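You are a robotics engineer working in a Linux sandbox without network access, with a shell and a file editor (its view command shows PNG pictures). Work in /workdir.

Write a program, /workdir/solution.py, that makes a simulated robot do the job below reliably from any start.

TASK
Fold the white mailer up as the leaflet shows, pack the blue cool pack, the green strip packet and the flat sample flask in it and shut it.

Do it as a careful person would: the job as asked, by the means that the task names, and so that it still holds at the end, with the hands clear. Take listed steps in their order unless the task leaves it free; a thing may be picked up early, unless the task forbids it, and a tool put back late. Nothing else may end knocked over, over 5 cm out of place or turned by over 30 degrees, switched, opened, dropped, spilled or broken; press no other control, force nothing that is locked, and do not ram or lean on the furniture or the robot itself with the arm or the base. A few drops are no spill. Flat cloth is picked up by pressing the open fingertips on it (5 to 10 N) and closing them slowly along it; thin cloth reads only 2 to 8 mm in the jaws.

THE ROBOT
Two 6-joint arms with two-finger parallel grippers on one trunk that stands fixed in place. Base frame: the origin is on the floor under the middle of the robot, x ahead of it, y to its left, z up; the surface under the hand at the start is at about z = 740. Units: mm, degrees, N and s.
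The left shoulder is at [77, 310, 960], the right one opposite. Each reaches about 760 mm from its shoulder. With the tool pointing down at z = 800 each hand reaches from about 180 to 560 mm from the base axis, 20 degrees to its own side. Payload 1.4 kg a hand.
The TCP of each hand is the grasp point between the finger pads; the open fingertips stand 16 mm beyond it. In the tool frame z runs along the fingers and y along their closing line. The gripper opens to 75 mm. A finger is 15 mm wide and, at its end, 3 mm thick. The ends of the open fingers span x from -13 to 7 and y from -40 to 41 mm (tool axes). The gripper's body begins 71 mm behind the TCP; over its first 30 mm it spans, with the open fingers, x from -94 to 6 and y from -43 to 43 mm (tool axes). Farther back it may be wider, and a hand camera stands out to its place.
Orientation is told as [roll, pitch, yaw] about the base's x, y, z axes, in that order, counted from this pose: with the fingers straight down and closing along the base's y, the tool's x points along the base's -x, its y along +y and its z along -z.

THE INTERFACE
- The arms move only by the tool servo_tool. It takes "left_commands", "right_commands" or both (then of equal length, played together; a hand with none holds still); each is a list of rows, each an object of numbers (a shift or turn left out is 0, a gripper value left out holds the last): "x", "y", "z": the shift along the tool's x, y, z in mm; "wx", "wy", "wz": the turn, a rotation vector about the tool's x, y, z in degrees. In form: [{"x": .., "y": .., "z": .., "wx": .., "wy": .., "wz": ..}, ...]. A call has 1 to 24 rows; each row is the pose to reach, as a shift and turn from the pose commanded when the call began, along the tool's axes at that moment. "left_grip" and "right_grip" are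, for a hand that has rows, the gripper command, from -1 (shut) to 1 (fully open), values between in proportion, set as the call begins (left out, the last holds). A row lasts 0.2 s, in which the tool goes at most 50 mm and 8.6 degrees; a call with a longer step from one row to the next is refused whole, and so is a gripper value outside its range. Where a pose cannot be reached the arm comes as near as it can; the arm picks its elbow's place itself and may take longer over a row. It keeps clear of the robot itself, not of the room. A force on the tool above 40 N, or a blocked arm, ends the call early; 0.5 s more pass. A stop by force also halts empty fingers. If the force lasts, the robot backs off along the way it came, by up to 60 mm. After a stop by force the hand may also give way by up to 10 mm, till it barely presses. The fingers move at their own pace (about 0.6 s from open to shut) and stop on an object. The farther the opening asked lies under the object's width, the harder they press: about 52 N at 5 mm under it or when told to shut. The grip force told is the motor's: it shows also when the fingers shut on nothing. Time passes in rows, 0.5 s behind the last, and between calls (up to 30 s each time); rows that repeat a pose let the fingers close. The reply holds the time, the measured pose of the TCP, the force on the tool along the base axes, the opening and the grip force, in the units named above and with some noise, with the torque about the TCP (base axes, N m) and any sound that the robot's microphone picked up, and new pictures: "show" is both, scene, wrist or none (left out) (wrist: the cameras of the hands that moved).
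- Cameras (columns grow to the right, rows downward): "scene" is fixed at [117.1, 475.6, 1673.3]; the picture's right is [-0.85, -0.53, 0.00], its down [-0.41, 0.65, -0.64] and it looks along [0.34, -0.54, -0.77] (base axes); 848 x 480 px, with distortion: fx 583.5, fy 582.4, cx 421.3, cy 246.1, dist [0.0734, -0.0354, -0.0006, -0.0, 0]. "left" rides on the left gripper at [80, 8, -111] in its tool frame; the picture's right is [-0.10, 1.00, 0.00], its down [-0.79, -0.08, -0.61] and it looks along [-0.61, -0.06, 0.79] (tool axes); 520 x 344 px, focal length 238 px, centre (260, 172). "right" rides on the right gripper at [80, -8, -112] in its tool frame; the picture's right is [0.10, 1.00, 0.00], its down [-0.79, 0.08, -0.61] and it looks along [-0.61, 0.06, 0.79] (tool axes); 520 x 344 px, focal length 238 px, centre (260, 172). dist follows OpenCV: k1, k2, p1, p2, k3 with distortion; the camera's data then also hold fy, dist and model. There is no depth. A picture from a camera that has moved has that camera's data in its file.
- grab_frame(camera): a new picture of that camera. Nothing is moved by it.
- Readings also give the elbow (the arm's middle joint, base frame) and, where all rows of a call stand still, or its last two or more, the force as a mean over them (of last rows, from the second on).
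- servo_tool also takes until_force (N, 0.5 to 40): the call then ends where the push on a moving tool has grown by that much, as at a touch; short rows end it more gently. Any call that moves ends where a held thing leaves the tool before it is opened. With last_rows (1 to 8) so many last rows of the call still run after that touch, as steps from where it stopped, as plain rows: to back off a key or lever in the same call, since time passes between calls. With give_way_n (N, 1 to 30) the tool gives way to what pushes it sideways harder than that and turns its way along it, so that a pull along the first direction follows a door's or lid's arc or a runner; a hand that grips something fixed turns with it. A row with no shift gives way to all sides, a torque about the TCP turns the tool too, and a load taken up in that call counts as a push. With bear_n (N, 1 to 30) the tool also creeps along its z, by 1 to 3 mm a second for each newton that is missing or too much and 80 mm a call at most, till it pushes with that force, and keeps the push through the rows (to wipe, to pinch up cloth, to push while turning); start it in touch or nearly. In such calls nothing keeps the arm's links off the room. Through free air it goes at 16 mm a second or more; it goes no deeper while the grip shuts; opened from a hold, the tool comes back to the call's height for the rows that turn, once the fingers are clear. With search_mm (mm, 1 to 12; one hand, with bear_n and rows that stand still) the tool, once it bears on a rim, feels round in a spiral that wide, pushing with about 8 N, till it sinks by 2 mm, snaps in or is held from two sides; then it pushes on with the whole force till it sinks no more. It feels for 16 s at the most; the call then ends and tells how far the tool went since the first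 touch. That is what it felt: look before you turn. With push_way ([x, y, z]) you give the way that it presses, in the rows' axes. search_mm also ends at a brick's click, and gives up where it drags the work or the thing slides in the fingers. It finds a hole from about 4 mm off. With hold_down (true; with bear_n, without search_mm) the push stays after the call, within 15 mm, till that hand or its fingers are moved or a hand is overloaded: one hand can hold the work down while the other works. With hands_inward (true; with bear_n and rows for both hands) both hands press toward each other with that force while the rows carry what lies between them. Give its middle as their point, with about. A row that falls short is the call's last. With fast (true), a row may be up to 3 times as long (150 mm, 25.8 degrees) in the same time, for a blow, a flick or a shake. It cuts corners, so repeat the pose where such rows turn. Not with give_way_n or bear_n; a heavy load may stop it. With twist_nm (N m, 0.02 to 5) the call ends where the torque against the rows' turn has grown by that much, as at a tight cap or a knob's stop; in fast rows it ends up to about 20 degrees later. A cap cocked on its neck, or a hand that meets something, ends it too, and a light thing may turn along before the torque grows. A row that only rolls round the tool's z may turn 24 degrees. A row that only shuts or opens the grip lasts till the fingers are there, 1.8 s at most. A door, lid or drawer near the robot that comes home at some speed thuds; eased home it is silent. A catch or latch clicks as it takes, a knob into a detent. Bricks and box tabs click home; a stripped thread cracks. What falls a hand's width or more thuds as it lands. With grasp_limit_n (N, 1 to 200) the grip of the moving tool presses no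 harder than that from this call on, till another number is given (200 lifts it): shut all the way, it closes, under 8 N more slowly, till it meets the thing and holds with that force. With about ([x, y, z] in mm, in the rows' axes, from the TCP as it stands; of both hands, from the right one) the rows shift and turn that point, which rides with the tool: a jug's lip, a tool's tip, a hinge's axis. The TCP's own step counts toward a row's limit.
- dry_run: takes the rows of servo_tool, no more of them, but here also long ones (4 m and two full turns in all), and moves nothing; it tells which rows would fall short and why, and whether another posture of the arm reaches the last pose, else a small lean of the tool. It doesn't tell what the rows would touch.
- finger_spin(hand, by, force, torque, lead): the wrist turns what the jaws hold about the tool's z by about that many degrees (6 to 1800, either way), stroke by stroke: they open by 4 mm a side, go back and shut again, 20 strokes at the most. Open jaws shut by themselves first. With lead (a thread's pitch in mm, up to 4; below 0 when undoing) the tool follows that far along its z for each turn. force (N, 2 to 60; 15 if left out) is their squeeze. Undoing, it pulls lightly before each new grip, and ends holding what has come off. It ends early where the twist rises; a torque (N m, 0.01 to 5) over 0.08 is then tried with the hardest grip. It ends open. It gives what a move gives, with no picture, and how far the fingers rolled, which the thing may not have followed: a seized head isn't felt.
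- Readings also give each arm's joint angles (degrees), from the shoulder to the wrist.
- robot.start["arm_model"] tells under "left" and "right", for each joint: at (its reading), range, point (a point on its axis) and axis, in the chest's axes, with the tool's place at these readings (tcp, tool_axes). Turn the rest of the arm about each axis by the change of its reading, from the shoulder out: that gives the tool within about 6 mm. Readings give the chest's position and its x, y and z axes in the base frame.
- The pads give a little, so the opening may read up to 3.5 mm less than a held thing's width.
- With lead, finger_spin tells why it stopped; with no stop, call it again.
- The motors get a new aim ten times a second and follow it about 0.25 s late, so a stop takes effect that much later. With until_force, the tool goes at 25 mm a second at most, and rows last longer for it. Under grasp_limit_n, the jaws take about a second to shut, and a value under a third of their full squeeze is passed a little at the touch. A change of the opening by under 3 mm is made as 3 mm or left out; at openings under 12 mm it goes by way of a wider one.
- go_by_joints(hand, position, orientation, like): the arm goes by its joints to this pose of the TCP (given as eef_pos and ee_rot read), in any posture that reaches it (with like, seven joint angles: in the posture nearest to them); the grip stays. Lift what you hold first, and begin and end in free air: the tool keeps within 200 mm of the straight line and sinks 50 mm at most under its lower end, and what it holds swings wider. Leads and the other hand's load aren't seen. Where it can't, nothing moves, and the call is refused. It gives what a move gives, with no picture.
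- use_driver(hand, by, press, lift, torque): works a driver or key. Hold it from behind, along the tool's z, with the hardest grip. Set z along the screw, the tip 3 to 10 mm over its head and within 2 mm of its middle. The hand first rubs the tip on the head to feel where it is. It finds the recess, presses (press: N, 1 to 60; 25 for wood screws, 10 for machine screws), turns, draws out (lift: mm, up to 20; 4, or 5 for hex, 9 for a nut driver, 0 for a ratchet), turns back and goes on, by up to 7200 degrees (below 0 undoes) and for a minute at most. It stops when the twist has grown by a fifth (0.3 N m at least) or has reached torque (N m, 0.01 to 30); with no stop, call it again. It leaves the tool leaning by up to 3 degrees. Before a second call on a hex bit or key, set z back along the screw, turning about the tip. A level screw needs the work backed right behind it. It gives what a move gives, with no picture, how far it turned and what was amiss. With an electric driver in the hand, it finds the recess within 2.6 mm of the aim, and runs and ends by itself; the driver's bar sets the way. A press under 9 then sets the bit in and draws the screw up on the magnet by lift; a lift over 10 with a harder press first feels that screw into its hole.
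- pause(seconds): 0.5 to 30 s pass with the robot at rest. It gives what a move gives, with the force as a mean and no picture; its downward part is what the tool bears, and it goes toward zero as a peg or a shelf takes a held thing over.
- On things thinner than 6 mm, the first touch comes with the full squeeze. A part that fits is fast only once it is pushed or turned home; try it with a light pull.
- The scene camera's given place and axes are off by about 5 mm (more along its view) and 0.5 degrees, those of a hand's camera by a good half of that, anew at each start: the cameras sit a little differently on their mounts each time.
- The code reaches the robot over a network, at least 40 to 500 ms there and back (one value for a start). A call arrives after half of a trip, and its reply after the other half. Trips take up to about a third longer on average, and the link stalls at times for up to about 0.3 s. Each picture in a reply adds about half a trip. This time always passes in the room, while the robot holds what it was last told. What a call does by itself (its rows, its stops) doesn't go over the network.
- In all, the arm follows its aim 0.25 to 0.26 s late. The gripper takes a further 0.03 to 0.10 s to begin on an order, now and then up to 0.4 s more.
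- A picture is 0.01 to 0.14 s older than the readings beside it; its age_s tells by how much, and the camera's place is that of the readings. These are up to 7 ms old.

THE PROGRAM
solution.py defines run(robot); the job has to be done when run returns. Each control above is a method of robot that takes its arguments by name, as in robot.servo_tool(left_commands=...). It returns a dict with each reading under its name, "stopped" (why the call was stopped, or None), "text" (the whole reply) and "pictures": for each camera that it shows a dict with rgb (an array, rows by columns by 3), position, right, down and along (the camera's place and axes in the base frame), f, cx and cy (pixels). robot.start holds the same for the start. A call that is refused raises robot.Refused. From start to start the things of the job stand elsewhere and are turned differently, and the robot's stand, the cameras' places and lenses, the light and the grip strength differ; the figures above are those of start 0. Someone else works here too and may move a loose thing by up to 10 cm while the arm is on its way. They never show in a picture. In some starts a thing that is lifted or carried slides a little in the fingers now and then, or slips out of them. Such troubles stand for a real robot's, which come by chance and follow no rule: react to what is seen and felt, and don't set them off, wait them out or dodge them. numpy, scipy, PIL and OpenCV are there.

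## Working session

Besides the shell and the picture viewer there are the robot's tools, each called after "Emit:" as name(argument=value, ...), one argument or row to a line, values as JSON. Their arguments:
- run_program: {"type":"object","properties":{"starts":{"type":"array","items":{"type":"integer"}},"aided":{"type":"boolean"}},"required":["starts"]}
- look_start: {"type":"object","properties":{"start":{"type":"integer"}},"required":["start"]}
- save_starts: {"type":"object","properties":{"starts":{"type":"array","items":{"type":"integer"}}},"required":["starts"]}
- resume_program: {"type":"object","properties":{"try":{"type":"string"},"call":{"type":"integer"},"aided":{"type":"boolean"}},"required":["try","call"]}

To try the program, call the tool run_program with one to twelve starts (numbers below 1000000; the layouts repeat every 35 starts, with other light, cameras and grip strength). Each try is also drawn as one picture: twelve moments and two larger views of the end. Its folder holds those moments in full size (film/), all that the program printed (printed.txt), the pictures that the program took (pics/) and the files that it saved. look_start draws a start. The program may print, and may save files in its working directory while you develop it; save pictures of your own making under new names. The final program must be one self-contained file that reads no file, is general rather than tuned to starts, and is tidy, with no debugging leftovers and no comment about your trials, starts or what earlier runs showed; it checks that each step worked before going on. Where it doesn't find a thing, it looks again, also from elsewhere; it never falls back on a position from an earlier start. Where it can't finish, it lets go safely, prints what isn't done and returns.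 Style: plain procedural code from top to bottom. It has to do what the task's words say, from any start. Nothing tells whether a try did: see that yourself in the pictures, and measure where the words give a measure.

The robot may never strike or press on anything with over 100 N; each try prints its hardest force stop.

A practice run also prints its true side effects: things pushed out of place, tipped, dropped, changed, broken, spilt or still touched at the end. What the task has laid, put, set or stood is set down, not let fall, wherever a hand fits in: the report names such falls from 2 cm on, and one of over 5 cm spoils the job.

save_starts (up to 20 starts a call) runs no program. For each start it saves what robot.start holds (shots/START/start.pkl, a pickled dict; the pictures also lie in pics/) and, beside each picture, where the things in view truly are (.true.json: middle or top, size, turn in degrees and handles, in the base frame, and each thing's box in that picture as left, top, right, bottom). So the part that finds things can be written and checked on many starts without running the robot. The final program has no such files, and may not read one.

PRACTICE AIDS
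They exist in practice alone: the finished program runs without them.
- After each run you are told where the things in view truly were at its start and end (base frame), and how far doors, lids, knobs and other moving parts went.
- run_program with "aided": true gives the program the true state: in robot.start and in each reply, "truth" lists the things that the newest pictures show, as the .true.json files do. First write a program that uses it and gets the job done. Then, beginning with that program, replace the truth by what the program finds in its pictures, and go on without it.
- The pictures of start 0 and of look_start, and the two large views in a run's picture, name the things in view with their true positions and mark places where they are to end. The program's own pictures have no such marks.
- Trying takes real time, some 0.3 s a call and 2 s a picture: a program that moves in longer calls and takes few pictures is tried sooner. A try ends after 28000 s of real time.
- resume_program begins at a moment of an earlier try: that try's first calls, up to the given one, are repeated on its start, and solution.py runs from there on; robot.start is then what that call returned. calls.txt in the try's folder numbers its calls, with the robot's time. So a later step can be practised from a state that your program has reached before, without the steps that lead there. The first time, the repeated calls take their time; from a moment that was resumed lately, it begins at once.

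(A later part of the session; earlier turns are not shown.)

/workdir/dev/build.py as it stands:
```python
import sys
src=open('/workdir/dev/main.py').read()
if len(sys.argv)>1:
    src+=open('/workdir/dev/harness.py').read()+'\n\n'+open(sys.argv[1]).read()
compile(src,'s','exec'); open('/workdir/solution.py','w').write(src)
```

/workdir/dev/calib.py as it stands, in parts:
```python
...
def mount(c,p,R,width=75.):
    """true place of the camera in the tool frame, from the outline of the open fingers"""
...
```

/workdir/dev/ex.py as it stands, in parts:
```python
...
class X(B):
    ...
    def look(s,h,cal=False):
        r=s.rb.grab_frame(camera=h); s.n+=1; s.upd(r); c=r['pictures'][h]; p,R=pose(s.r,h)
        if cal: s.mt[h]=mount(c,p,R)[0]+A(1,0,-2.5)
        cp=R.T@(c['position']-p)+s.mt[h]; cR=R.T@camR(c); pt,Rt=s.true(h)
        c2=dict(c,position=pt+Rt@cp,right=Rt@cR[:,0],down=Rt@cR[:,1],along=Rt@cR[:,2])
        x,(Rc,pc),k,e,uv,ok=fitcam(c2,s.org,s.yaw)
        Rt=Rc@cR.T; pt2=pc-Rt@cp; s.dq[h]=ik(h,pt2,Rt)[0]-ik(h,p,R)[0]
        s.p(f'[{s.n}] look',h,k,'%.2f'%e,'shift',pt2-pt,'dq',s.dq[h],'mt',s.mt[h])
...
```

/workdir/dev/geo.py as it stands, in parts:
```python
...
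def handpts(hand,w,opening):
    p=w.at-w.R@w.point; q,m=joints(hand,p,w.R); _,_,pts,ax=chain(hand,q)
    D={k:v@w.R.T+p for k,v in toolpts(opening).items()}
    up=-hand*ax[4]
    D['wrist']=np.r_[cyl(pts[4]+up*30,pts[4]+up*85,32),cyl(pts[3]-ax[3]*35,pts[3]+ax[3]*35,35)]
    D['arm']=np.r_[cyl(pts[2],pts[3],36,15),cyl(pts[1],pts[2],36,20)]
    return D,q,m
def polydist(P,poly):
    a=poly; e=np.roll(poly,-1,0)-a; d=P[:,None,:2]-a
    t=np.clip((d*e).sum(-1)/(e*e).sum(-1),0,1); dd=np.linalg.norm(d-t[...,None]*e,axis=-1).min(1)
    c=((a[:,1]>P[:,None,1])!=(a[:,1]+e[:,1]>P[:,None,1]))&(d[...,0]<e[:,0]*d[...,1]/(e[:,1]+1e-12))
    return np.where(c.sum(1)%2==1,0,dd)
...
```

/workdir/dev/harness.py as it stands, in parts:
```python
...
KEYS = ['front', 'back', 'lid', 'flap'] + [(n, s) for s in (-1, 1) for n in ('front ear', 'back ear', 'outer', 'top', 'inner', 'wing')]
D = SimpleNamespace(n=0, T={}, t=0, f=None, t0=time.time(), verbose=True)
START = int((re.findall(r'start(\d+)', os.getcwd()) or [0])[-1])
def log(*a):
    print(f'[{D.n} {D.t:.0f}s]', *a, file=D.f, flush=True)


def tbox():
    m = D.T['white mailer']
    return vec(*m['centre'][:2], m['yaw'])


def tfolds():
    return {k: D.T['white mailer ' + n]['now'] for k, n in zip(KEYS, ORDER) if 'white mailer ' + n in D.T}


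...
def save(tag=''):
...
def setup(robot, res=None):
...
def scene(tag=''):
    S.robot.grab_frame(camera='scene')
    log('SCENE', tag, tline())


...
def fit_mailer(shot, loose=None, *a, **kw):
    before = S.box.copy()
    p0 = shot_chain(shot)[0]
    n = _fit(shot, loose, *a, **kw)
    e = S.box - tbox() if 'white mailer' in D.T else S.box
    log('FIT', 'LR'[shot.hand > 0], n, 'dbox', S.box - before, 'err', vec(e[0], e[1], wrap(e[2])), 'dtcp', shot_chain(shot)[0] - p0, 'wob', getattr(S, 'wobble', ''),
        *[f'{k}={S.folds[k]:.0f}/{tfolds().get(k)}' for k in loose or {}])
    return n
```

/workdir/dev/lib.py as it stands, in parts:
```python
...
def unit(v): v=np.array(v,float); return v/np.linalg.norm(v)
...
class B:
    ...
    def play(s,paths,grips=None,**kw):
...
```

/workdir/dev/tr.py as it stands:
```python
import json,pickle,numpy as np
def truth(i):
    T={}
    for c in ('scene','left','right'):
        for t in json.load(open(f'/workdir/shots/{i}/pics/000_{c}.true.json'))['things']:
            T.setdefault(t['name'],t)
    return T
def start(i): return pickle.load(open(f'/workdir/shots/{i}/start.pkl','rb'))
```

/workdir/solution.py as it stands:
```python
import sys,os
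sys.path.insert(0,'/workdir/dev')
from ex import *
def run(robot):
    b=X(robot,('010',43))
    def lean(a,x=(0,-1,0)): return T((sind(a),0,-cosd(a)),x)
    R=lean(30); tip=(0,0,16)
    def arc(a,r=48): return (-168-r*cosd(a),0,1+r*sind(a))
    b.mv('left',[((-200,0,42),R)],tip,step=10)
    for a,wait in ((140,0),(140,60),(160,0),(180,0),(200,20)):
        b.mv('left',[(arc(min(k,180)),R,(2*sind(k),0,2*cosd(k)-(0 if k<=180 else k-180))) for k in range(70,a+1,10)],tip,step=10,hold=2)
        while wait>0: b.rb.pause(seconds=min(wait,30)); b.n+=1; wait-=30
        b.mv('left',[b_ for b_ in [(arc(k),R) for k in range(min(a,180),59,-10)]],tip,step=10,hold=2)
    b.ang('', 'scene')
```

```bash
cd /workdir/dev; cat >> geo.py <<'EOF'
def clear(h,w,o,foldlist,other=None):
    """(joint margin, clearance to folded panels/table/plank, distance to other cloud)"""
    D,q,m=handpts(h,w,o); c=99
    if m<-5: return m,0,0
    P=np.concatenate([v for k,v in D.items()]); B=(P-vec(S.box[0],S.box[1],TABLE))@rz(S.box[2])
    c=min(c,min(v[:,2].min() for k,v in D.items() if k[0]!='f')-TABLE)
    N=np.concatenate([v for k,v in D.items() if k!='arm']); c=min(c,np.linalg.norm(np.maximum(0,np.c_[N[:,0]-125,np.abs(N[:,2]-895)-22]),axis=1).min()-10)
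    for folds in foldlist:
        for k,(R,p) in panel_frames(folds).items():
            if k in folds.get('skip',()) or (abs(R[2,2]-1)<1e-3 and abs(p[2])<.1): continue
            L=(B-p)@R; o_=PANELS[k].outline; L=L[(np.abs(L[:,2]-1.3)<min(c,40)+2)&(L[:,:2]>o_.min(0)-c).all(1)&(L[:,:2]<o_.max(0)+c).all(1)]
            if len(L): c=min(c,np.hypot(polydist(L,o_),np.maximum(0,np.abs(L[:,2]-1.3)-1.3)).min())
    return m,c,(cKDTree(other).query(P[::3])[0].min() if other is not None else 99)
def cloud(h,w,o): return np.concatenate(list(handpts(h,w,o)[0].values()))
def tilt(ax,ay,roll):
    """fingers down, tip leading by ax toward +X and ay toward +Y; camera toward the heading `roll`"""
    return attitude((np.tan(np.radians(ax)),np.tan(np.radians(ay)),-1),(cos(roll),sin(roll),0))
EOF
cat > d2.py <<'EOF'
from geo import *
for yaw in (-60,-50,-40):
 for y in (-40,0):
  for x in (350,420):
    S.box=vec(x,y,yaw)
    sw=[box_way(on_panel('back',-20,54+190,{'back':t}),tilt(np.interp(t,[30,90,160],[0,10,20]),0,180)) for t in (25,60,90,130,165)]
    lf=[box_way(on_panel('back',-120,205,{'back':t}),leaning(-75,5,90)) for t in (0,30,60)]
    best=[]
    for ax in (0,-12,-24):
      for ay in (0,15,30):
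        for roll in (-90,-135):
         for o in (0,40):
          w=box_way((205-o/2,10,2.6),tilt(ax,ay,roll)); m,c,_=clear(1,w,o,[{'back':t} for t in (90,110,130,145,160)]); best.append((round(min(m,c)),round(m),round(c),ax,ay,roll,o))
    print(yaw,y,x,[round(way_joints(-1,w)[1]) for w in lf],[round(way_joints(-1,w)[1]) for w in sw],sorted(best)[-2:],max(b for b in best if b[-1]))
EOF
time python d2.py
```

```text
-60 -40 350 [28, 23, 19] [-16, -7, 15, 38, 64] [(43, 55, 43, -24, 30, -90, 0), (47, 47, 51, -24, 15, -90, 0)] (23, 55, 23, -24, 30, -135, 40)
-60 -40 420 [-5, -4, 3] [-47, -30, -5, 31, 59] [(38, 40, 38, -24, 30, -135, 0), (43, 44, 43, -24, 30, -90, 0)] (23, 47, 23, -24, 30, -135, 40)
-60 0 350 [34, 26, 21] [-8, 6, 19, 41, 61] [(43, 57, 43, -24, 30, -90, 0), (49, 49, 51, -24, 15, -90, 0)] (23, 56, 23, -24, 30, -135, 40)
-60 0 420 [0, 2, 8] [-40, -21, 5, 37, 64] [(38, 42, 38, -24, 30, -135, 0), (43, 45, 43, -24, 30, -90, 0)] (23, 48, 23, -24, 30, -135, 40)
-50 -40 350 [42, 31, 25] [-1, 8, 17, 37, 60] [(38, 49, 38, -24, 30, -135, 0), (43, 53, 43, -24, 30, -90, 0)] (23, 53, 23, -24, 30, -135, 40)
-50 -40 420 [15, 15, 14] [-32, -19, -5, 26, 48] [(30, 32, 30, -12, 30, -135, 0), (36, 37, 36, -12, 30, -90, 0)] (22, 39, 22, -12, 30, -135, 40)
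-50 0 350 [43, 32, 26] [7, 13, 21, 40, 65] [(38, 50, 38, -24, 30, -135, 0), (43, 54, 43, -24, 30, -90, 0)] (23, 54, 23, -24, 30, -135, 40)
-50 0 420 [20, 19, 16] [-26, -11, 9, 36, 61] [(30, 32, 30, -12, 30, -135, 0), (35, 35, 36, -12, 30, -90, 0)] (22, 38, 22, -12, 30, -135, 40)
-40 -40 350 [50, 38, 29] [16, 15, 19, 34, 51] [(30, 44, 30, -12, 30, -135, 0), (36, 51, 36, -12, 30, -90, 0)] (23, 32, 23, -24, 30, -135, 40)
-40 -40 420 [37, 27, 21] [-16, -8, 3, 20, 36] [(17, 17, 22, -12, 30, -135, 40), (21, 33, 21, 0, 30, -90, 0)] (17, 17, 22, -12, 30, -135, 40)
-40 0 350 [51, 38, 30] [22, 18, 22, 39, 61] [(30, 43, 30, -12, 30, -135, 0), (36, 48, 36, -12, 30, -90, 0)] (23, 31, 23, -24, 30, -135, 40)
-40 0 420 [39, 28, 22] [-10, -6, 13, 34, 53] [(16, 20, 16, -12, 30, -90, 40), (21, 30, 21, 0, 30, -90, 0)] (16, 20, 16, -12, 30, -90, 40)
real	0m10.833s
user	0m10.729s
sys	0m0.116s
```

```bash
cd /workdir/dev; cat > x1.py <<'EOF'
def tilted(toward_x, toward_y, camera):
    """Fingers that point down, their tips leading by these angles; the camera's side faces a heading."""
    return attitude((np.tan(np.radians(toward_x)), np.tan(np.radians(toward_y)), -1), (cos(camera), sin(camera), 0))


def raised(w, height, step=45):
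    return w._replace(at=w.at + (0, 0, height), force=np.zeros(3), step=step)


def pushing(w, *force):
    return w._replace(force=rz(S.box[2]) @ vec(*force))


def slide(spots, goal, R, press=5):
    start = S.box.copy()
    downs = {h: way(from_box((*spots[h], CARD)), R[h], step=12) for h in NAME}
    move({h: [raised(downs[h], 60, 70), raised(downs[h], 12)] for h in NAME}, {h: 0 for h in NAME})
    move({h: [downs[h]._replace(force=vec(0, 0, -press))] for h in NAME})
    n = int(max(abs(wrap(goal[2] - start[2])) / 8, np.linalg.norm((goal - start)[:2]) / 18)) + 2
    paths = {h: [] for h in NAME}
    for t in np.linspace(0, 1, n + 1):
        S.box = start + t * vec(*(goal - start)[:2], wrap(goal[2] - start[2]))
        for h in NAME:
            paths[h].append(from_box((*spots[h], CARD)))
    move({h: [way(b, R[h], unit(b - a) * press * .4 + (0, 0, -press)) for a, b in zip(paths[h], paths[h][1:])] for h in NAME})
    move({h: [raised(S.aim[h], 0), raised(S.aim[h], 50)] for h in NAME})
    doubt_mailer(20, 8)


def run(robot):
    setup(robot)
    survey()
    for h in NAME: log(h, S.offset[h], S.play[h], S.mount[h][0])
    save('survey')
    goal = vec(420, 10, -35)
    mid = S.box[2] + wrap(goal[2] - S.box[2]) / 2
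    spots = {h: (rz(-mid) @ vec(0, -h * 105, 0))[:2] for h in NAME}
    move({h: [home(h)] for h in NAME})
    slide(spots, goal, {h: rx(h * 10) @ leaning(0, 12) for h in NAME})
    for h in NAME: look(h, search=40)
    save('slid')
    # back wall
    hold = box_way((-20, -5, CARD), tilted(0, 10, -90), step=12)
    lift = lambda t, *f: box_way(on_panel('back', -120, 203, {'back': t}) - (0, 0, 2), leaning(-80, 5, 90), rx(t) @ vec(*f), step=12)
    land = box_way((-120, 217, 0), leaning(-80, 5, 90), step=12)
    move({RIGHT: [raised(hold, 60, 70), raised(hold, 12)], LEFT: [raised(land, 60, 70), raised(land, 12)]}, {RIGHT: 75, LEFT: 0})
    for h in NAME: look(h)
    move({RIGHT: [pushing(hold, 0, 0, -17)], LEFT: [pushing(land, 0, 0, -2)]})
    N = 7
    move({LEFT: [lift(0, -1, -N, -1.5)]})
    for ts in ((1, 3, 6, 10), (15, 20, 25, 30, 35), (40, 45, 50, 55, 60)):
        move({LEFT: [lift(t, -1, -N, min(2.2, .6 * t)) for t in ts]})
    scene()
    move({LEFT: [lift(t, 0, -2, 0) for t in (55, 45, 35)] + [box_way((-125, 225, 110), leaning(-80, 5, 90))]})
    scene()
    save('lifted')
    hold = box_way((205, 10, CARD), tilted(-8, 25, -110), step=12)
    sweep = lambda t, r=190: box_way(on_panel('back', -50, 54 + r, {'back': t}, -4), tilted(20, 0, 180), rx(t) @ vec(0, 0, 1.5), step=25)
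    move({RIGHT: [raised(S.aim[RIGHT], 40), raised(hold, 40, 70), raised(hold, 12), pushing(hold, 0, 0, -17)],
          LEFT: [box_way((-110, 275, 110), tilted(20, 0, 180)), box_way((-50, 275, 85), tilted(20, 0, 180))]}, {RIGHT: 0})
    for ts in ((25, 35, 45, 60), (70, 80, 90, 100, 110), (120, 130, 140, 150), (160,)):
        move({LEFT: [sweep(t) for t in ts]})
    scene()
    move({LEFT: [sweep(t)._replace(step=45) for t in (145, 130, 115, 100)] + [sweep(85, 215), sweep(80, 250)]})
    scene()
    save('swept')
EOF
python build.py x1.py; cat > dry.py <<'EOF'
# runs solution.py against a fake robot that follows commands exactly (no pictures): catches slips in the code
import sys,os,pickle,numpy as np
os.makedirs('/tmp/dry_start27',exist_ok=True); os.chdir('/tmp/dry_start27'); sys.path.insert(0,'/workdir'); sys.path.insert(0,'/workdir/dev')
import solution as M
from scipy.spatial.transform import Rotation as Ro
class Fake:
    Refused=RuntimeError
    def __init__(s):
        s.start=pickle.load(open('/workdir/shots/27/start.pkl','rb')); s.r=dict(s.start); s.r['text']=''; s.r['stopped']=None; s.t=0
    def servo_tool(s,**k):
        for h,n in M.NAME.items():
            if n+'_commands' in k:
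                p,R=M.S.command[h]; s.r=dict(s.r); s.r[n+'_eef_pos']=p; s.r[n+'_ee_rot']=Ro.from_matrix(R@M.DOWN).as_euler('xyz',degrees=True)
                if n+'_grip' in k: s.r[n+'_width']=(k[n+'_grip']+1)*37.5
                m=M.way_joints(h,M.S.aim[h])
                if m[1]<3: print('LIMIT call',M.D.n+1,n,m)
                rows=len(k[n+'_commands'])
        s.t+=rows*.2+.7; s.r['t']=s.t; return s.r
    def grab_frame(s,camera): return {'pictures':s.start['pictures']}
    def pause(s,seconds): return s.r
M.look=lambda *a,**k: 200
M.fit_mailer=lambda *a,**k: 200
f=Fake(); M.run(f); print('sim time',f.t,'calls',M.D.n)
EOF
python dry.py
```

```text
LIMIT call 33 right (array([ 14.9,  86.4,  13.8,  64.9,  68.5, -14.3]), np.float64(-4.807383406692452))
sim time 57.800000000000004 calls 40
```

```bash
cd /workdir/dev; sed -i 's/goal = vec(420, 10, -35)/goal = vec(420, 10, -42)/; s/box_way((205, 10, CARD), tilted(-8, 25, -110)/box_way((200, 0, CARD), tilted(0, 28, -100)/' x1.py; sed -i 's/if m\[1\]<3/if m[1]<12/' dry.py; python build.py x1.py; python dry.py
```

```text
sim time 57.800000000000004 calls 40
```

Emit:
run_program(
  starts=[27,32],
  aided=true,
)

```text
start 27: the program ran to its end; ended at 57 s after 44 calls; force stops 0; side effects: kit box right inner is still touched; picture: runs/012_start27/film.png
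truly, at the start (base frame, mm): white mailer middle [361.0, 37.0, 741.0], turned -91.0 degrees; blue cool pack middle [421.0, 439.0, 748.0], turned 39.0 degrees; white mailer inside top [365.0, 37.0, 743.0], turned -91.0 degrees; green strip packet middle [592.0, 240.0, 748.0], turned -155.0 degrees; flat sample flask middle [461.0, -242.0, 750.0], turned 96.0 degrees; white mailer left inner wall middle [364.0, 236.0, 741.0], turned to 0.0 degrees (shut 90.0, open 0.0); white mailer right outer wall middle [359.0, -93.0, 741.0], turned to -0.0 degrees (shut 90.0, open 0.0); white mailer right front ear middle [275.0, -80.0, 741.0], turned to -0.0 degrees (shut 90.0, open 0.0); white mailer right wall top middle [359.0, -128.0, 741.0], turned to 0.0 degrees (shut 90.0, open 0.0); white mailer left wall top middle [363.0, 202.0, 741.0], turned to 0.0 degrees (shut 90.0, open 0.0); white mailer right inner wall middle [358.0, -162.0, 741.0], turned to 0.0 degrees (shut 90.0, open 0.0); white mailer left outer wall middle [363.0, 167.0, 741.0], turned to -0.0 degrees (shut 90.0, open 0.0); white mailer right back ear middle [443.0, -83.0, 741.0], turned to 0.0 degrees (shut 90.0, open 0.0); white mailer front wall middle [276.0, 38.0, 741.0], turned to 0.0 degrees (shut 90.0, open 0.0); white mailer left front ear middle [278.0, 157.0, 741.0], turned to -0.0 degrees (shut 90.0, open 0.0); white mailer left back ear middle [447.0, 155.0, 741.0], turned to 0.0 degrees (shut 90.0, open 0.0)
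truly, at the end (base frame, mm): white mailer middle [404.0, 12.0, 742.0], turned -62.0 degrees; blue cool pack middle [421.0, 439.0, 748.0], turned 39.0 degrees; white mailer inside top [408.0, 13.0, 743.0], turned -62.0 degrees; green strip packet middle [592.0, 240.0, 748.0], turned -155.0 degrees; flat sample flask middle [483.0, -247.0, 750.0], turned 69.0 degrees; white mailer right inner wall middle [498.0, -164.0, 741.0], turned to 0.1 degrees (shut 90.0, open 0.0); white mailer right wall top middle [482.0, -134.0, 741.0], turned to -0.0 degrees (shut 90.0, open 0.0); white mailer right outer wall middle [466.0, -103.0, 742.0], turned to -0.0 degrees (shut 90.0, open 0.0); white mailer right front ear middle [386.0, -133.0, 742.0], turned to 0.0 degrees (shut 90.0, open 0.0); white mailer right back ear middle [535.0, -54.0, 742.0], turned to 0.0 degrees (shut 90.0, open 0.0); white mailer right lid wing middle [606.0, -6.0, 742.0], turned to 0.0 degrees (shut 90.0, open 0.0); white mailer front wall middle [329.0, -29.0, 742.0], turned to 0.0 degrees (shut 90.0, open 0.0); white mailer back wall middle [480.0, 52.0, 742.0], turned to 0.0 degrees (shut 90.0, open 0.0); white mailer left back ear middle [423.0, 156.0, 742.0], turned to 0.1 degrees (shut 90.0, open 0.0); white mailer lid middle [554.0, 91.0, 742.0], turned to -0.0 degrees (shut 90.0, open 0.0); white mailer left lid wing middle [502.0, 189.0, 742.0], turned to 1.2 degrees (shut 90.0, open 0.0)
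truly, parts that move: white mailer left inner wall turns from 90 (shut) to 0 (open) degrees: 0 at the start, 0 to 0 on the way, 0 at the end; white mailer right outer wall turns from 90 (shut) to 0 (open) degrees: -0 at the start, -0 to -0 on the way, -0 at the end; white mailer right front ear turns from 90 (shut) to 0 (open) degrees: -0 at the start, -0 to -0 on the way, 0 at the end; white mailer right wall top turns from 90 (shut) to 0 (open) degrees: 0 at the start, 0 to 0.1 on the way, -0 at the end; white mailer left wall top turns from 90 (shut) to 0 (open) degrees: 0 at the start, 0 to 0 on the way, 0 at the end; white mailer right inner wall turns from 90 (shut) to 0 (open) degrees: 0 at the start, 0 to 0.1 on the way, 0.1 at the end; white mailer left outer wall turns from 90 (shut) to 0 (open) degrees: -0 at the start, -0 to 0.1 on the way, 0 at the end; white mailer right back ear turns from 90 (shut) to 0 (open) degrees: 0 at the start, 0 to 0 on the way, 0 at the end

start 32: the program ran to its end; ended at 79 s after 44 calls; force stops 0; side effects: kit box right inner is still touched; picture: runs/012_start32/film.png
truly, at the start (base frame, mm): white mailer middle [366.0, -64.0, 741.0], turned -49.0 degrees; blue cool pack middle [511.0, 259.0, 748.0], turned 53.0 degrees; white mailer inside top [369.0, -61.0, 743.0], turned -49.0 degrees; green strip packet middle [377.0, 331.0, 748.0], turned 178.0 degrees; flat sample flask middle [344.0, -275.0, 750.0], turned -24.0 degrees; white mailer left back ear middle [350.0, 81.0, 741.0], turned to 0.0 degrees (shut 90.0, open 0.0); white mailer left inner wall middle [234.0, 85.0, 741.0], turned to 0.0 degrees (shut 90.0, open 0.0); white mailer left wall top middle [257.0, 60.0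, 741.0], turned to -0.0 degrees (shut 90.0, open 0.0); white mailer front wall middle [302.0, -120.0, 741.0], turned to 0.0 degrees (shut 90.0, open 0.0); white mailer left outer wall middle [280.0, 34.0, 741.0], turned to -0.0 degrees (shut 90.0, open 0.0); white mailer left lid wing middle [420.0, 131.0, 741.0], turned to 0.0 degrees (shut 90.0, open 0.0); white mailer left front ear middle [224.0, -30.0, 741.0], turned to -0.0 degrees (shut 90.0, open 0.0); white mailer right front ear middle [382.0, -208.0, 741.0], turned to -0.0 degrees (shut 90.0, open 0.0); white mailer right outer wall middle [452.0, -161.0, 741.0], turned to -0.0 degrees (shut 90.0, open 0.0); white mailer back wall middle [430.0, -7.0, 741.0], turned to -0.0 degrees (shut 90.0, open 0.0); white mailer lid middle [493.0, 48.0, 741.0], turned to -0.0 degrees (shut 90.0, open 0.0)
truly, at the end (base frame, mm): white mailer middle [411.0, -14.0, 742.0], turned -47.0 degrees; blue cool pack middle [495.0, 257.0, 748.0], turned 63.0 degrees; white mailer inside top [414.0, -11.0, 743.0], turned -47.0 degrees; green strip packet middle [377.0, 331.0, 748.0], turned 178.0 degrees; flat sample flask middle [344.0, -275.0, 750.0], turned -24.0 degrees; white mailer right inner wall middle [547.0, -160.0, 741.0], turned to 0.2 degrees (shut 90.0, open 0.0); white mailer right wall top middle [523.0, -135.0, 741.0], turned to -0.2 degrees (shut 90.0, open 0.0); white mailer right outer wall middle [500.0, -109.0, 741.0], turned to -0.0 degrees (shut 90.0, open 0.0); white mailer right front ear middle [430.0, -158.0, 742.0], turned to 0.0 degrees (shut 90.0, open 0.0); white mailer right back ear middle [553.0, -43.0, 742.0], turned to 0.0 degrees (shut 90.0, open 0.0); white mailer right lid wing middle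 [610.0, 21.0, 742.0], turned to 0.0 degrees (shut 90.0, open 0.0); white mailer front wall middle [348.0, -72.0, 742.0], turned to 0.1 degrees (shut 90.0, open 0.0); white mailer back wall middle [473.0, 44.0, 742.0], turned to -0.0 degrees (shut 90.0, open 0.0); white mailer lid middle [534.0, 102.0, 742.0], turned to -0.0 degrees (shut 90.0, open 0.0); white mailer left back ear middle [391.0, 130.0, 742.0], turned to 0.0 degrees (shut 90.0, open 0.0); leaflet middle [813.0, -127.0, 873.0], turned -82.0 degrees
truly, parts that move: white mailer left back ear turns from 90 (shut) to 0 (open) degrees: 0 at the start, 0 to 0 on the way, 0 at the end; white mailer left inner wall turns from 90 (shut) to 0 (open) degrees: 0 at the start, 0 to 0 on the way, 0 at the end; white mailer left wall top turns from 90 (shut) to 0 (open) degrees: -0 at the start, -0 to -0 on the way, -0 at the end; white mailer front wall turns from 90 (shut) to 0 (open) degrees: 0 at the start, 0 to 0.1 on the way, 0.1 at the end; white mailer left outer wall turns from 90 (shut) to 0 (open) degrees: -0 at the start, -0 to -0 on the way, 0 at the end; white mailer left lid wing turns from 90 (shut) to 0 (open) degrees: 0 at the start, 0 to 0 on the way, 0 at the end; white mailer left front ear turns from 90 (shut) to 0 (open) degrees: -0 at the start, -0 to -0 on the way, 0 at the end; white mailer right front ear turns from 90 (shut) to 0 (open) degrees: -0 at the start, -0 to -0 on the way, 0 at the end
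```

```bash
cd /workdir/runs; cat 012_start27/log.txt; cat 012_start32/log.txt; cat 012_start32/calls.txt | head -30 | cut -c1-150
```

```text
[0 0s] FIT R 190 dbox [12.1  2.3 -0.4] err [ 3.1 -2.7  0.6] dtcp [ 6.5  1.6 -4.6] wob [-0.  -0.  -0.2  0.  -0.   0. ]
[1 2s] R aim[325 -72 190] tip[326 -71 188] F[0 1 0] w75 | box 361 37 -91 
[2 4s] L aim[-13 -15 156] tip[ -7 -16 158] F[-2 -2  0] w75 | box 361 37 -91 
[4 6s] L aim[-33 -20 132] tip[-30 -21 131] F[2 1 0] w75 | box 361 37 -91 
[6 7s] L aim[-40 -48  97] tip[-40 -47  96] F[1 2 0] w75 | box 361 37 -91 
[8 9s] L aim[-14 -22 135] tip[-14 -22 133] F[ 1 -1  0] w75 | box 361 37 -91 
[9 9s] FIT L 150 dbox [-10.5   6.6   2.2] err [-7.4  4.   2.7] dtcp [-7.3 13.3 -2.3] wob [ 0.2 -0.1  0.1  0.1  0.1  0. ]
[9 9s] FIT L 123 dbox [-0.2  1.3 -0.4] err [-7.6  5.3  2.3] dtcp [ 1.2  1.3 -0.1] wob [ 0.7 -0.1 -0.6  0.2 -0.2  0.1]
[9 9s] FIT L 166 dbox [-0.1  1.4 -0.5] err [-7.7  6.7  1.9] dtcp [ 0.2  2.  -0.5] wob [ 0.1  0.1 -0.5  0.3  0.1 -0. ]
[9 9s] FIT L 148 dbox [ 0.4 -0.3 -0.2] err [-7.3  6.4  1.7] dtcp [0.5 0.2 0.4] wob [-0.1  0.3  0.5 -0.4  0.1  0.1]
[10 11s] L aim[-247  -61  190] tip[-248  -62  188] F[1 1 0] w75 | box 361 37 -91 
[11 13s] R aim[ 15 -14 156] tip[ 13 -18 156] F[ 2 -2 -1] w75 | box 361 37 -91 
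[13 15s] R aim[ 17 -18 135] tip[ 17 -16 132] F[-2  1  1] w75 | box 361 37 -91 
[15 17s] R aim[ 46 -42  97] tip[ 45 -43  96] F[-1  1  1] w75 | box 361 37 -91 
[17 19s] R aim[ 36 -18 131] tip[ 34 -20 130] F[1 0 0] w75 | box 361 37 -91 
[18 19s] FIT R 155 dbox [-0.9  0.5 -0.9] err [-8.2  6.9  0.8] dtcp [-7.   2.9  2.4] wob [-1.  -0.2  1.  -0.  -0.1  0. ]
[18 19s] FIT R 147 dbox [ 0.1  0.3 -0.1] err [-8.1  7.2  0.7] dtcp [-1.6  1.2  0.5] wob [-0.7 -0.3  1.2 -0.2 -0.   0. ]
[18 19s] FIT R 168 dbox [1.1 0.8 0.5] err [-7.   7.9  1.2] dtcp [1.8 0.5 0.6] wob [-0.4 -1.   1.6 -0.5 -0.5 -0. ]
[18 19s] FIT R 121 dbox [0.3 0.5 0. ] err [-6.7  8.4  1.2] dtcp [0.1 0.7 0.3] wob [-0.5  0.2  1.1  0.3 -0.2  0.2]
[18 19s] -1 [-1.2  0.5  0.3  3.3  1.1 -1.1] 0.08076194065189365 [  74.4    8.2 -104.8]
[18 19s] 1 [ 2.4 -0.3  0.7 -1.6  1.1  1.5] 0.14255476099091088 [  74.9   -9.7 -106.6]
[18 19s] SAVE survey real 30s box 361 37 -91 
[19 21s] L aim[-245  -63  190] tip[-247  -64  190] F[-1 -1 -1] w75 R aim[335 -66 190] tip[338 -65 188] F[-1  1  0] w75 | box 361 37 -91 
[20 23s] L aim[-96  43  15] tip[-96  43  18] F[0 0 1] w0 R aim[ 96 -43  15] tip[ 95 -42  14] F[0 0 0] w0 | box 361 37 -91 
[21 24s] L aim[-96  43   3] tip[-99  34   1] F[-1 -1  6] w0 R aim[ 96 -43   3] tip[101 -48   2] F[ 2 -1 10] w0 | box 361 37 -91 
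[22 26s] L aim[-96  43   3] tip[-99  43   3] F[-2  0  3] w0 R aim[ 96 -43   3] tip[ 85 -53   2] F[-2 -2  5] w0 | box 406 14 -64 
[23 27s] L aim[-96  43  53] tip[-97  42  51] F[ 1  1 -1] w0 R aim[ 96 -43  53] tip[ 94 -42  51] F[ 0 -1 -1] w0 | box 407 13 -63 
[24 27s] FIT L 121 dbox [-22.   11.4 -20. ] err [-9.   8.4  1. ] dtcp [-0.4  0.1  0.3] wob [ 0.1 -0.   0.5 -0.2  0.3  0.1]
[25 27s] FIT R 108 dbox [4.2 1.2 0.7] err [-4.8  9.7  1.7] dtcp [ 0.7 -2.5  0.5] wob [-1.  -0.9  1.8  0.2  0.1  0.3]
[25 27s] SAVE slid real 53s box 407 13 -63 
[26 29s] L aim[-120  217   12] tip[-120  217   11] F[2 3 0] w0 R aim[-20  -5  15] tip[-24  -3  17] F[ 0 -1  1] w75 | box 407 13 -63 
[27 29s] FIT L 51 dbox [ 2.9  0.4 -1. ] err [-1.9 10.1  0.7] dtcp [-0.7 -3.3 -1.2] wob [-3.2 -2.1  0.1 -0.3  0.7  0. ]
[28 29s] FIT R 55 dbox [-0.1 -0.2  0.1] err [-2.1  9.9  0.8] dtcp [ 0.3  0.1 -0.4] wob [ 0.8  0.5 -1.1  0.1  0.2  0.2]
[29 31s] L aim[-124  213    0] tip[-125  211   -1] F[2 2 6] w0 R aim[-21  -8   3] tip[-21 -15   2] F[-1  1 23] w75 | box 407 13 -63 
[30 33s] L aim[-120  203   -1] tip[-127  203   -2] F[0 8 3] w0 | box 407 13 -63 
[31 34s] L aim[-120  201   25] tip[-130  152   20] F[1 1 1] w0 | box 405 11 -62 
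[32 36s] L aim[-120  176   85] tip[-132  127   72] F[1 2 0] w0 | box 405 11 -62 
[33 39s] L aim[-120  129  128] tip[-132   96  107] F[1 4 1] w0 | box 405 11 -62 
[34 39s] SCENE  box 405 11 -62 
[35 42s] L aim[-125  225  110] tip[-126  222   85] F[1 1 0] w0 | box 405 11 -62 
[36 42s] SCENE  box 405 11 -62 
[36 42s] SAVE lifted real 97s box 405 11 -62 
[37 45s] L aim[-50 275  85] tip[-69 248  70] F[0 0 1] w0 R aim[200   0   3] tip[202 -13   0] F[ 0 -4 26] w0 | box 404 12 -62 
[38 48s] L aim[-50 152 164] tip[-48 144 161] F[1 2 0] w0 | box 404 12 -62 
[39 51s] L aim[-50  -7 181] tip[-53 -17 177] F[3 2 0] w0 | box 404 12 -62 
[40 53s] L aim[ -50 -109  100] tip[ -52 -113   96] F[0 0 0] w0 | box 404 12 -62 
[41 54s] L aim[ -50 -123   70] tip[ -55 -127   66] F[ 1 -1  1] w0 | box 404 12 -62 
[42 54s] SCENE  box 404 12 -62 
[43 57s] L aim[-50 101 247] tip[-49  92 247] F[-3 -3 -2] w0 | box 404 12 -62 
[44 57s] SCENE  box 404 12 -62 
[44 57s] SAVE swept real 136s box 404 12 -62 
[0 0s] FIT L 193 dbox [-21.9  14.4  -0.5] err [-11.9  -1.6   0.5] dtcp [-10.6   6.2   2.4] wob [ 0.  -0.   0.1  0.   0.   0. ]
[1 2s] R aim[ 125 -197  190] tip[ 126 -196  191] F[ 0  2 -1] w75 | box 366 -64 -49 
[2 5s] L aim[-28   4 156] tip[-27   3 156] F[-4 -1  0] w75 | box 366 -64 -49 
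[4 8s] L aim[-44  17 132] tip[-44  15 130] F[2 1 0] w75 | box 366 -64 -49 
[6 11s] L aim[-70   6  97] tip[-71   7  96] F[2 0 0] w75 | box 366 -64 -49 
[8 14s] L aim[-33   1 135] tip[-33   2 136] F[-1 -1  0] w75 | box 366 -64 -49 
[9 14s] FIT L 134 dbox [-0.1 -2.4 -0.8] err [-12.   -4.   -0.3] dtcp [ 1.6 -1.4 -4.2] wob [ 0.   0.2 -1.1  0.2  0.1 -0.2]
[9 14s] FIT L 97 dbox [-0.9  1.   0.7] err [-12.8  -3.1   0.4] dtcp [-2.6  2.8 -1.2] wob [-0.4  0.9 -1.1  0.2  0.1 -0.3]
[9 14s] FIT L 142 dbox [-1.7  0.1 -0.2] err [-14.5  -3.    0.2] dtcp [-0.4  2.  -0.6] wob [ 0.2  1.  -1.1  0.2 -0.2 -0.2]
[9 14s] FIT L 152 dbox [0.6 0.3 0. ] err [-13.9  -2.7   0.2] dtcp [ 0.4  0.2 -0.3] wob [-0.2  0.1 -0.5  0.4 -0.2  0.1]
[10 17s] L aim[-309  188  190] tip[-313  186  189] F[ 0  0 -1] w75 | box 366 -64 -49 
[11 19s] R aim[ -9 -16 155] tip[ -9 -14 156] F[ 0 -3  0] w75 | box 366 -64 -49 
[13 21s] R aim[-10 -21 134] tip[ -9 -21 135] F[0 1 0] w75 | box 366 -64 -49 
[15 24s] R aim[-11 -58  97] tip[ -9 -57  96] F[0 1 0] w75 | box 366 -64 -49 
[17 27s] R aim[  2 -35 131] tip[  1 -35 130] F[ 0 -2  0] w75 | box 366 -64 -49 
[18 27s] FIT R 132 dbox [18.2 13.   2.8] err [ 4.3 10.3  3. ] dtcp [ 0.9 14.1 -0.9] wob [-0.6  0.  -0.2  0.1 -0.3 -0. ]
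[18 27s] FIT R 143 dbox [0.5 0.5 0.1] err [ 4.8 10.8  3.1] dtcp [ 1.3 -0.6  0.8] wob [-0.1 -0.3  0.9 -0.3  0.1  0.1]
[18 27s] FIT R 163 dbox [-1.2 -0.6 -0.2] err [ 3.6 10.3  2.8] dtcp [-1.3 -0.9 -0.5] wob [ 0.2 -0.1 -0.3  0.3 -0.  -0. ]
[18 27s] FIT R 116 dbox [0.2 0.4 0. ] err [ 3.8 10.6  2.8] dtcp [-0.2  0.3  0.1] wob [-1.  -0.3  0.6  0.2  0.2  0.2]
[18 27s] -1 [-2.6  0.5  0.2  2.8  0.  -0.6] 0.20734785401309375 [  79.9    7.9 -113.1]
[18 27s] 1 [ 1.4 -0.6  0.7 -2.8  0.7  2.4] 0.12360010892874188 [  77.7   -7.9 -110.3]
[18 27s] SAVE survey real 43s box 366 -64 -49 
[19 31s] L aim[-303  180  190] tip[-308  181  189] F[0 1 0] w75 R aim[ 115 -221  190] tip[ 115 -222  191] F[ 0 -1 -2] w75 | box 366 -64 -49 
[20 33s] L aim[-73  75  15] tip[-71  74  16] F[1 0 0] w0 R aim[ 73 -75  15] tip[ 72 -75  14] F[-1  0  1] w0 | box 366 -64 -49 
[21 35s] L aim[-73  75   3] tip[-80  73   2] F[-1  1 10] w0 R aim[ 73 -75   3] tip[ 68 -83   3] F[-1 -1  8] w0 | box 366 -64 -49 
[22 37s] L aim[-73  75   3] tip[-79  72   1] F[-1 -3  4] w0 R aim[ 73 -75   3] tip[ 68 -93   3] F[-1 -4  8] w0 | box 410 -15 -47 
[23 38s] L aim[-73  75  53] tip[-72  74  53] F[ 0  0 -1] w0 R aim[ 73 -75  53] tip[ 75 -76  52] F[ 0  0 -2] w0 | box 411 -14 -47 
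[24 38s] FIT L 126 dbox [ -9.9 -11.7  -3. ] err [-0.9 12.3  2. ] dtcp [-0.3  0.2  0.4] wob [ 0.   0.   1.5 -0.1 -0.2  0. ]
[25 38s] FIT R 116 dbox [ 1.5 -0.4  0.5] err [ 0.6 12.   2.4] dtcp [-0.3  0.5 -0.3] wob [-0.5  0.3 -0.4 -0.2 -0.1 -0.1]
[25 38s] SAVE slid real 71s box 411 -14 -47 
[26 42s] L aim[-120  217   12] tip[-119  219   16] F[1 0 1] w0 R aim[-20  -5  15] tip[-23  -4  19] F[0 1 0] w75 | box 411 -14 -47 
[27 42s] FIT L 100 dbox [-1.5  1.5  0.3] err [-0.9 13.4  2.7] dtcp [-1.2  0.6  1.1] wob [ 0.9 -0.4  1.5 -0.7 -0.3  0.3]
[28 42s] FIT R 50 dbox [2.  3.7 0.2] err [ 1.1 17.1  2.9] dtcp [ 0.4  2.5 -2.8] wob [-2.1 -1.5 -2.6 -0.4  0.2  0.1]
[29 46s] L aim[-115  214    0] tip[-116  216   15] F[-1  0  7] w0 R aim[-17  -9   3] tip[-22 -19   0] F[ 1  0 23] w74 | box 411 -14 -47 
[30 47s] L aim[-120  203   -1] tip[-119  192   15] F[3 3 1] w0 | box 411 -14 -47 
[31 49s] L aim[-120  201   25] tip[-138  154   22] F[1 0 0] w0 | box 411 -14 -47 
[32 52s] L aim[-120  176   85] tip[-136  133   76] F[3 1 0] w0 | box 411 -14 -47 
[33 55s] L aim[-120  128  128] tip[-137  100  111] F[1 4 1] w0 | box 411 -14 -47 
[34 55s] SCENE  box 411 -14 -47 
[35 59s] L aim[-125  225  110] tip[-127  225  110] F[-3 -2  0] w0 | box 411 -14 -47 
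[36 59s] SCENE  box 411 -14 -47 
[36 59s] SAVE lifted real 122s box 411 -14 -47 
[37 63s] L aim[-50 275  85] tip[-50 274  88] F[-2 -1  0] w0 R aim[200   0   3] tip[195 -12  -1] F[-2 -2 25] w0 | box 411 -14 -47 
[38 66s] L aim[-50 152 164] tip[-48 144 163] F[3 2 0] w0 | box 411 -14 -47 
[39 69s] L aim[-50  -7 181] tip[-52 -16 176] F[ 2 -1  1] w0 | box 411 -14 -47 
[40 72s] L aim[ -50 -109  100] tip[ -54 -113   97] F[1 1 1] w0 | box 411 -14 -47 
[41 74s] L aim[ -50 -123   70] tip[ -54 -125   67] F[1 1 0] w0 | box 411 -14 -47 
[42 74s] SCENE  box 411 -14 -47 
[43 78s] L aim[-50 101 247] tip[-51  91 248] F[-3 -2 -2] w0 | box 411 -14 -47 
[44 78s] SCENE  box 411 -14 -47 
[44 78s] SAVE swept real 170s box 411 -14 -47 
1 2.5 s servo_tool
2 4.7 s servo_tool
3 5.2 s grab_frame
4 7.7 s servo_tool
5 8.2 s grab_frame
6 10.7 s servo_tool
7 11.1 s grab_frame
8 13.5 s servo_tool
9 13.9 s grab_frame
10 16.9 s servo_tool
11 18.6 s servo_tool
12 19.0 s grab_frame
13 21.4 s servo_tool
14 21.9 s grab_frame
15 24.4 s servo_tool
16 24.8 s grab_frame
17 27.2 s servo_tool
18 27.7 s grab_frame
19 30.7 s servo_tool
20 33.1 s servo_tool
21 34.6 s servo_tool
22 36.8 s servo_tool
23 38.4 s servo_tool
24 38.8 s grab_frame
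25 39.5 s grab_frame
26 42.0 s servo_tool
27 42.4 s grab_frame
28 43.2 s grab_frame
29 45.6 s servo_tool
30 47.2 s servo_tool
```

View /workdir/runs/012_start27/film.png

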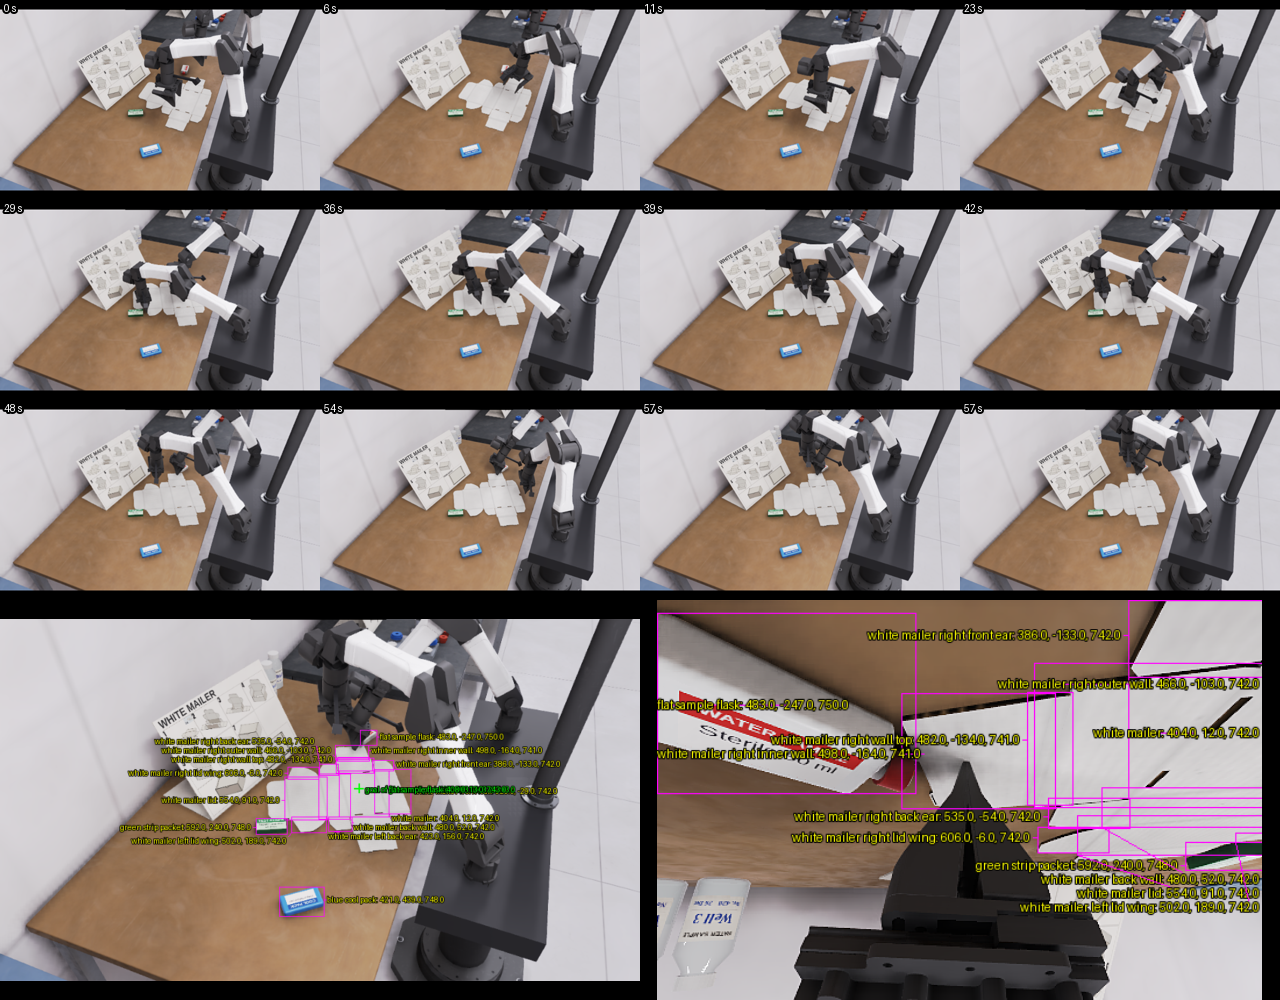

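```bash
cd /workdir/dev; python - <<'EOF'
s=open('x1.py').read()
head=s[:s.index('def run(robot)')]
open('common.py','w').write(head)
b=open('build.py').read().replace("+'\\n\\n'+open(sys.argv[1]).read()","+'\\n\\n'+open('/workdir/dev/common.py').read()+'\\n\\n'+open(sys.argv[1]).read()")
open('build.py','w').write(b)
h=open('harness.py').read()
h=h.replace("    e = S.box - tbox()","""    if 'white mailer' in D.T:
        D.fits.append(dict(n=D.n, hand=shot.hand, q=shot.joints, slack=shot.slack, opening=shot.opening, box=tbox(), folds=tfolds(), mount=S.mount[shot.hand], est=S.box.copy(), rgb=shot.rgb.astype(np.uint8)))
        pickle.dump(D.fits[-1], open(f'fit{len(D.fits)}.pkl', 'wb'))
    e = S.box - tbox()""").replace("verbose=True)","verbose=True, fits=[])")
open('harness.py','w').write(h)
EOF
cat > x2.py <<'EOF'
def run(robot):
    setup(robot, ('012_start27', 25))
    R = {h: rx(h * 5) @ leaning(0, 12) for h in NAME}
    spots = {h: vec(190 * h, 0) for h in NAME}
    slide(spots, S.box + (0, 0, -20), R, 5)
    look(RIGHT, search=40)
    slide(spots, S.box + (0, 0, 25), R, 3)
    for h in NAME: look(h, search=40)
    hold = box_way((-30, 5, CARD), tilted(0, 10, -90), step=12)
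    A = leaning(-70, 5, 90)
    lift = lambda t, n, p: box_way(on_panel('back', -116, 205, {'back': t}) - (0, 0, 2), A, rx(t) @ vec(.33 * n, -n, p), step=12)
    land = box_way((-120, 216, 0), A, step=12)
    move({RIGHT: [raised(hold, 60, 70), raised(hold, 12)], LEFT: [raised(land, 60, 70), raised(land, 12)]}, {RIGHT: 75, LEFT: 0})
    move({RIGHT: [pushing(hold, 0, 0, -17)], LEFT: [pushing(land, 0, 0, -2)]})
    scene()
    save('ready')
    N = 7
    move({LEFT: [lift(0, N, -1.5)]})
    for ts in ((1, 2), (3, 4), (6, 8), (10, 13), (16, 20, 25), (30, 35, 40), (45, 50, 55, 60)):
        move({LEFT: [lift(t, N, min(2.2, .4 * t)) for t in ts]})
        if to_box(point_now(LEFT))[1] < to_box(S.aim[LEFT].at)[1] - 25: break
    scene()
EOF
python build.py x2.py; python -c "
from tr import *
print([ (np.round(start(i)['chest position']).tolist()) for i in range(0,35,3)], start(5)['chest axes'])"
```

```text
[[-0.0, -0.0, 960.0], [0.0, 0.0, 960.0], [-0.0, -0.0, 960.0], [0.0, -0.0, 960.0], [-0.0, 0.0, 960.0], [-0.0, 0.0, 960.0], [0.0, -0.0, 960.0], [0.0, -0.0, 960.0], [0.0, -0.0, 960.0], [-0.0, 0.0, 960.0], [-0.0, -0.0, 960.0], [0.0, 0.0, 960.0]] [[1.0, -0.0002, 0.0], [0.0002, 1.0, 0.0], [0.0, 0.0, 1.0]]
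```

Emit:
resume_program(
  try="012_start27",
  call=25,
  aided=true,
)

```text
start 27: the program ran to its end; ended at 43 s after 17 calls; force stops 0; side effects: kit box is still touched; picture: runs/013_start27/film.png
truly, at the start (base frame, mm): white mailer middle [361.0, 37.0, 741.0], turned -91.0 degrees; blue cool pack middle [421.0, 439.0, 748.0], turned 39.0 degrees; white mailer inside top [365.0, 37.0, 743.0], turned -91.0 degrees; green strip packet middle [592.0, 240.0, 748.0], turned -155.0 degrees; flat sample flask middle [461.0, -242.0, 750.0], turned 96.0 degrees; white mailer left inner wall middle [364.0, 236.0, 741.0], turned to 0.0 degrees (shut 90.0, open 0.0); white mailer right outer wall middle [359.0, -93.0, 741.0], turned to -0.0 degrees (shut 90.0, open 0.0); white mailer right front ear middle [275.0, -80.0, 741.0], turned to -0.0 degrees (shut 90.0, open 0.0); white mailer right wall top middle [359.0, -128.0, 741.0], turned to 0.0 degrees (shut 90.0, open 0.0); white mailer left wall top middle [363.0, 202.0, 741.0], turned to 0.0 degrees (shut 90.0, open 0.0); white mailer right inner wall middle [358.0, -162.0, 741.0], turned to 0.0 degrees (shut 90.0, open 0.0); white mailer left outer wall middle [363.0, 167.0, 741.0], turned to -0.0 degrees (shut 90.0, open 0.0); white mailer right back ear middle [443.0, -83.0, 741.0], turned to 0.0 degrees (shut 90.0, open 0.0); white mailer front wall middle [276.0, 38.0, 741.0], turned to 0.0 degrees (shut 90.0, open 0.0); white mailer left front ear middle [278.0, 157.0, 741.0], turned to -0.0 degrees (shut 90.0, open 0.0); white mailer left back ear middle [447.0, 155.0, 741.0], turned to 0.0 degrees (shut 90.0, open 0.0)
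truly, at the end (base frame, mm): white mailer middle [418.0, 14.0, 742.0], turned -64.0 degrees; blue cool pack middle [421.0, 439.0, 748.0], turned 39.0 degrees; white mailer inside top [422.0, 15.0, 743.0], turned -64.0 degrees; green strip packet middle [592.0, 240.0, 748.0], turned -155.0 degrees; flat sample flask middle [483.0, -250.0, 750.0], turned 68.0 degrees; white mailer left lid wing middle [524.0, 186.0, 742.0], turned to 0.0 degrees (shut 90.0, open 0.0); white mailer front wall middle [341.0, -23.0, 742.0], turned to 0.0 degrees (shut 90.0, open 0.0); white mailer left back ear middle [443.0, 157.0, 742.0], turned to 0.0 degrees (shut 90.0, open 0.0); white mailer left front ear middle [291.0, 84.0, 742.0], turned to 0.0 degrees (shut 90.0, open 0.0); white mailer lid middle [571.0, 87.0, 741.0], turned to -0.0 degrees (shut 90.0, open 0.0); white mailer left outer wall middle [362.0, 131.0, 742.0], turned to 0.0 degrees (shut 90.0, open 0.0); white mailer back wall middle [495.0, 51.0, 742.0], turned to -0.0 degrees (shut 90.0, open 0.0); white mailer right front ear middle [394.0, -130.0, 742.0], turned to 0.0 degrees (shut 90.0, open 0.0); white mailer right outer wall middle [474.0, -104.0, 742.0], turned to 0.0 degrees (shut 90.0, open 0.0); white mailer tuck flap middle [643.0, 121.0, 742.0], turned to 0.0 degrees (shut 90.0, open 0.0); white mailer left wall top middle [347.0, 162.0, 742.0], turned to -0.0 degrees (shut 90.0, open 0.0)
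truly, parts that move: white mailer left inner wall turns from 90 (shut) to 0 (open) degrees: 0 at the start, 0 to 0.1 on the way, 0 at the end; white mailer right outer wall turns from 90 (shut) to 0 (open) degrees: -0 at the start, -0 to -0 on the way, 0 at the end; white mailer right front ear turns from 90 (shut) to 0 (open) degrees: -0 at the start, -0 to -0 on the way, 0 at the end; white mailer right wall top turns from 90 (shut) to 0 (open) degrees: 0 at the start, -0.1 to 0.1 on the way, -0 at the end; white mailer left wall top turns from 90 (shut) to 0 (open) degrees: 0 at the start, 0 to 0 on the way, -0 at the end; white mailer right inner wall turns from 90 (shut) to 0 (open) degrees: 0 at the start, 0 to 0.1 on the way, 0 at the end; white mailer left outer wall turns from 90 (shut) to 0 (open) degrees: -0 at the start, -0 to -0 on the way, 0 at the end; white mailer right back ear turns from 90 (shut) to 0 (open) degrees: 0 at the start, 0 to 0 on the way, 0 at the end
```

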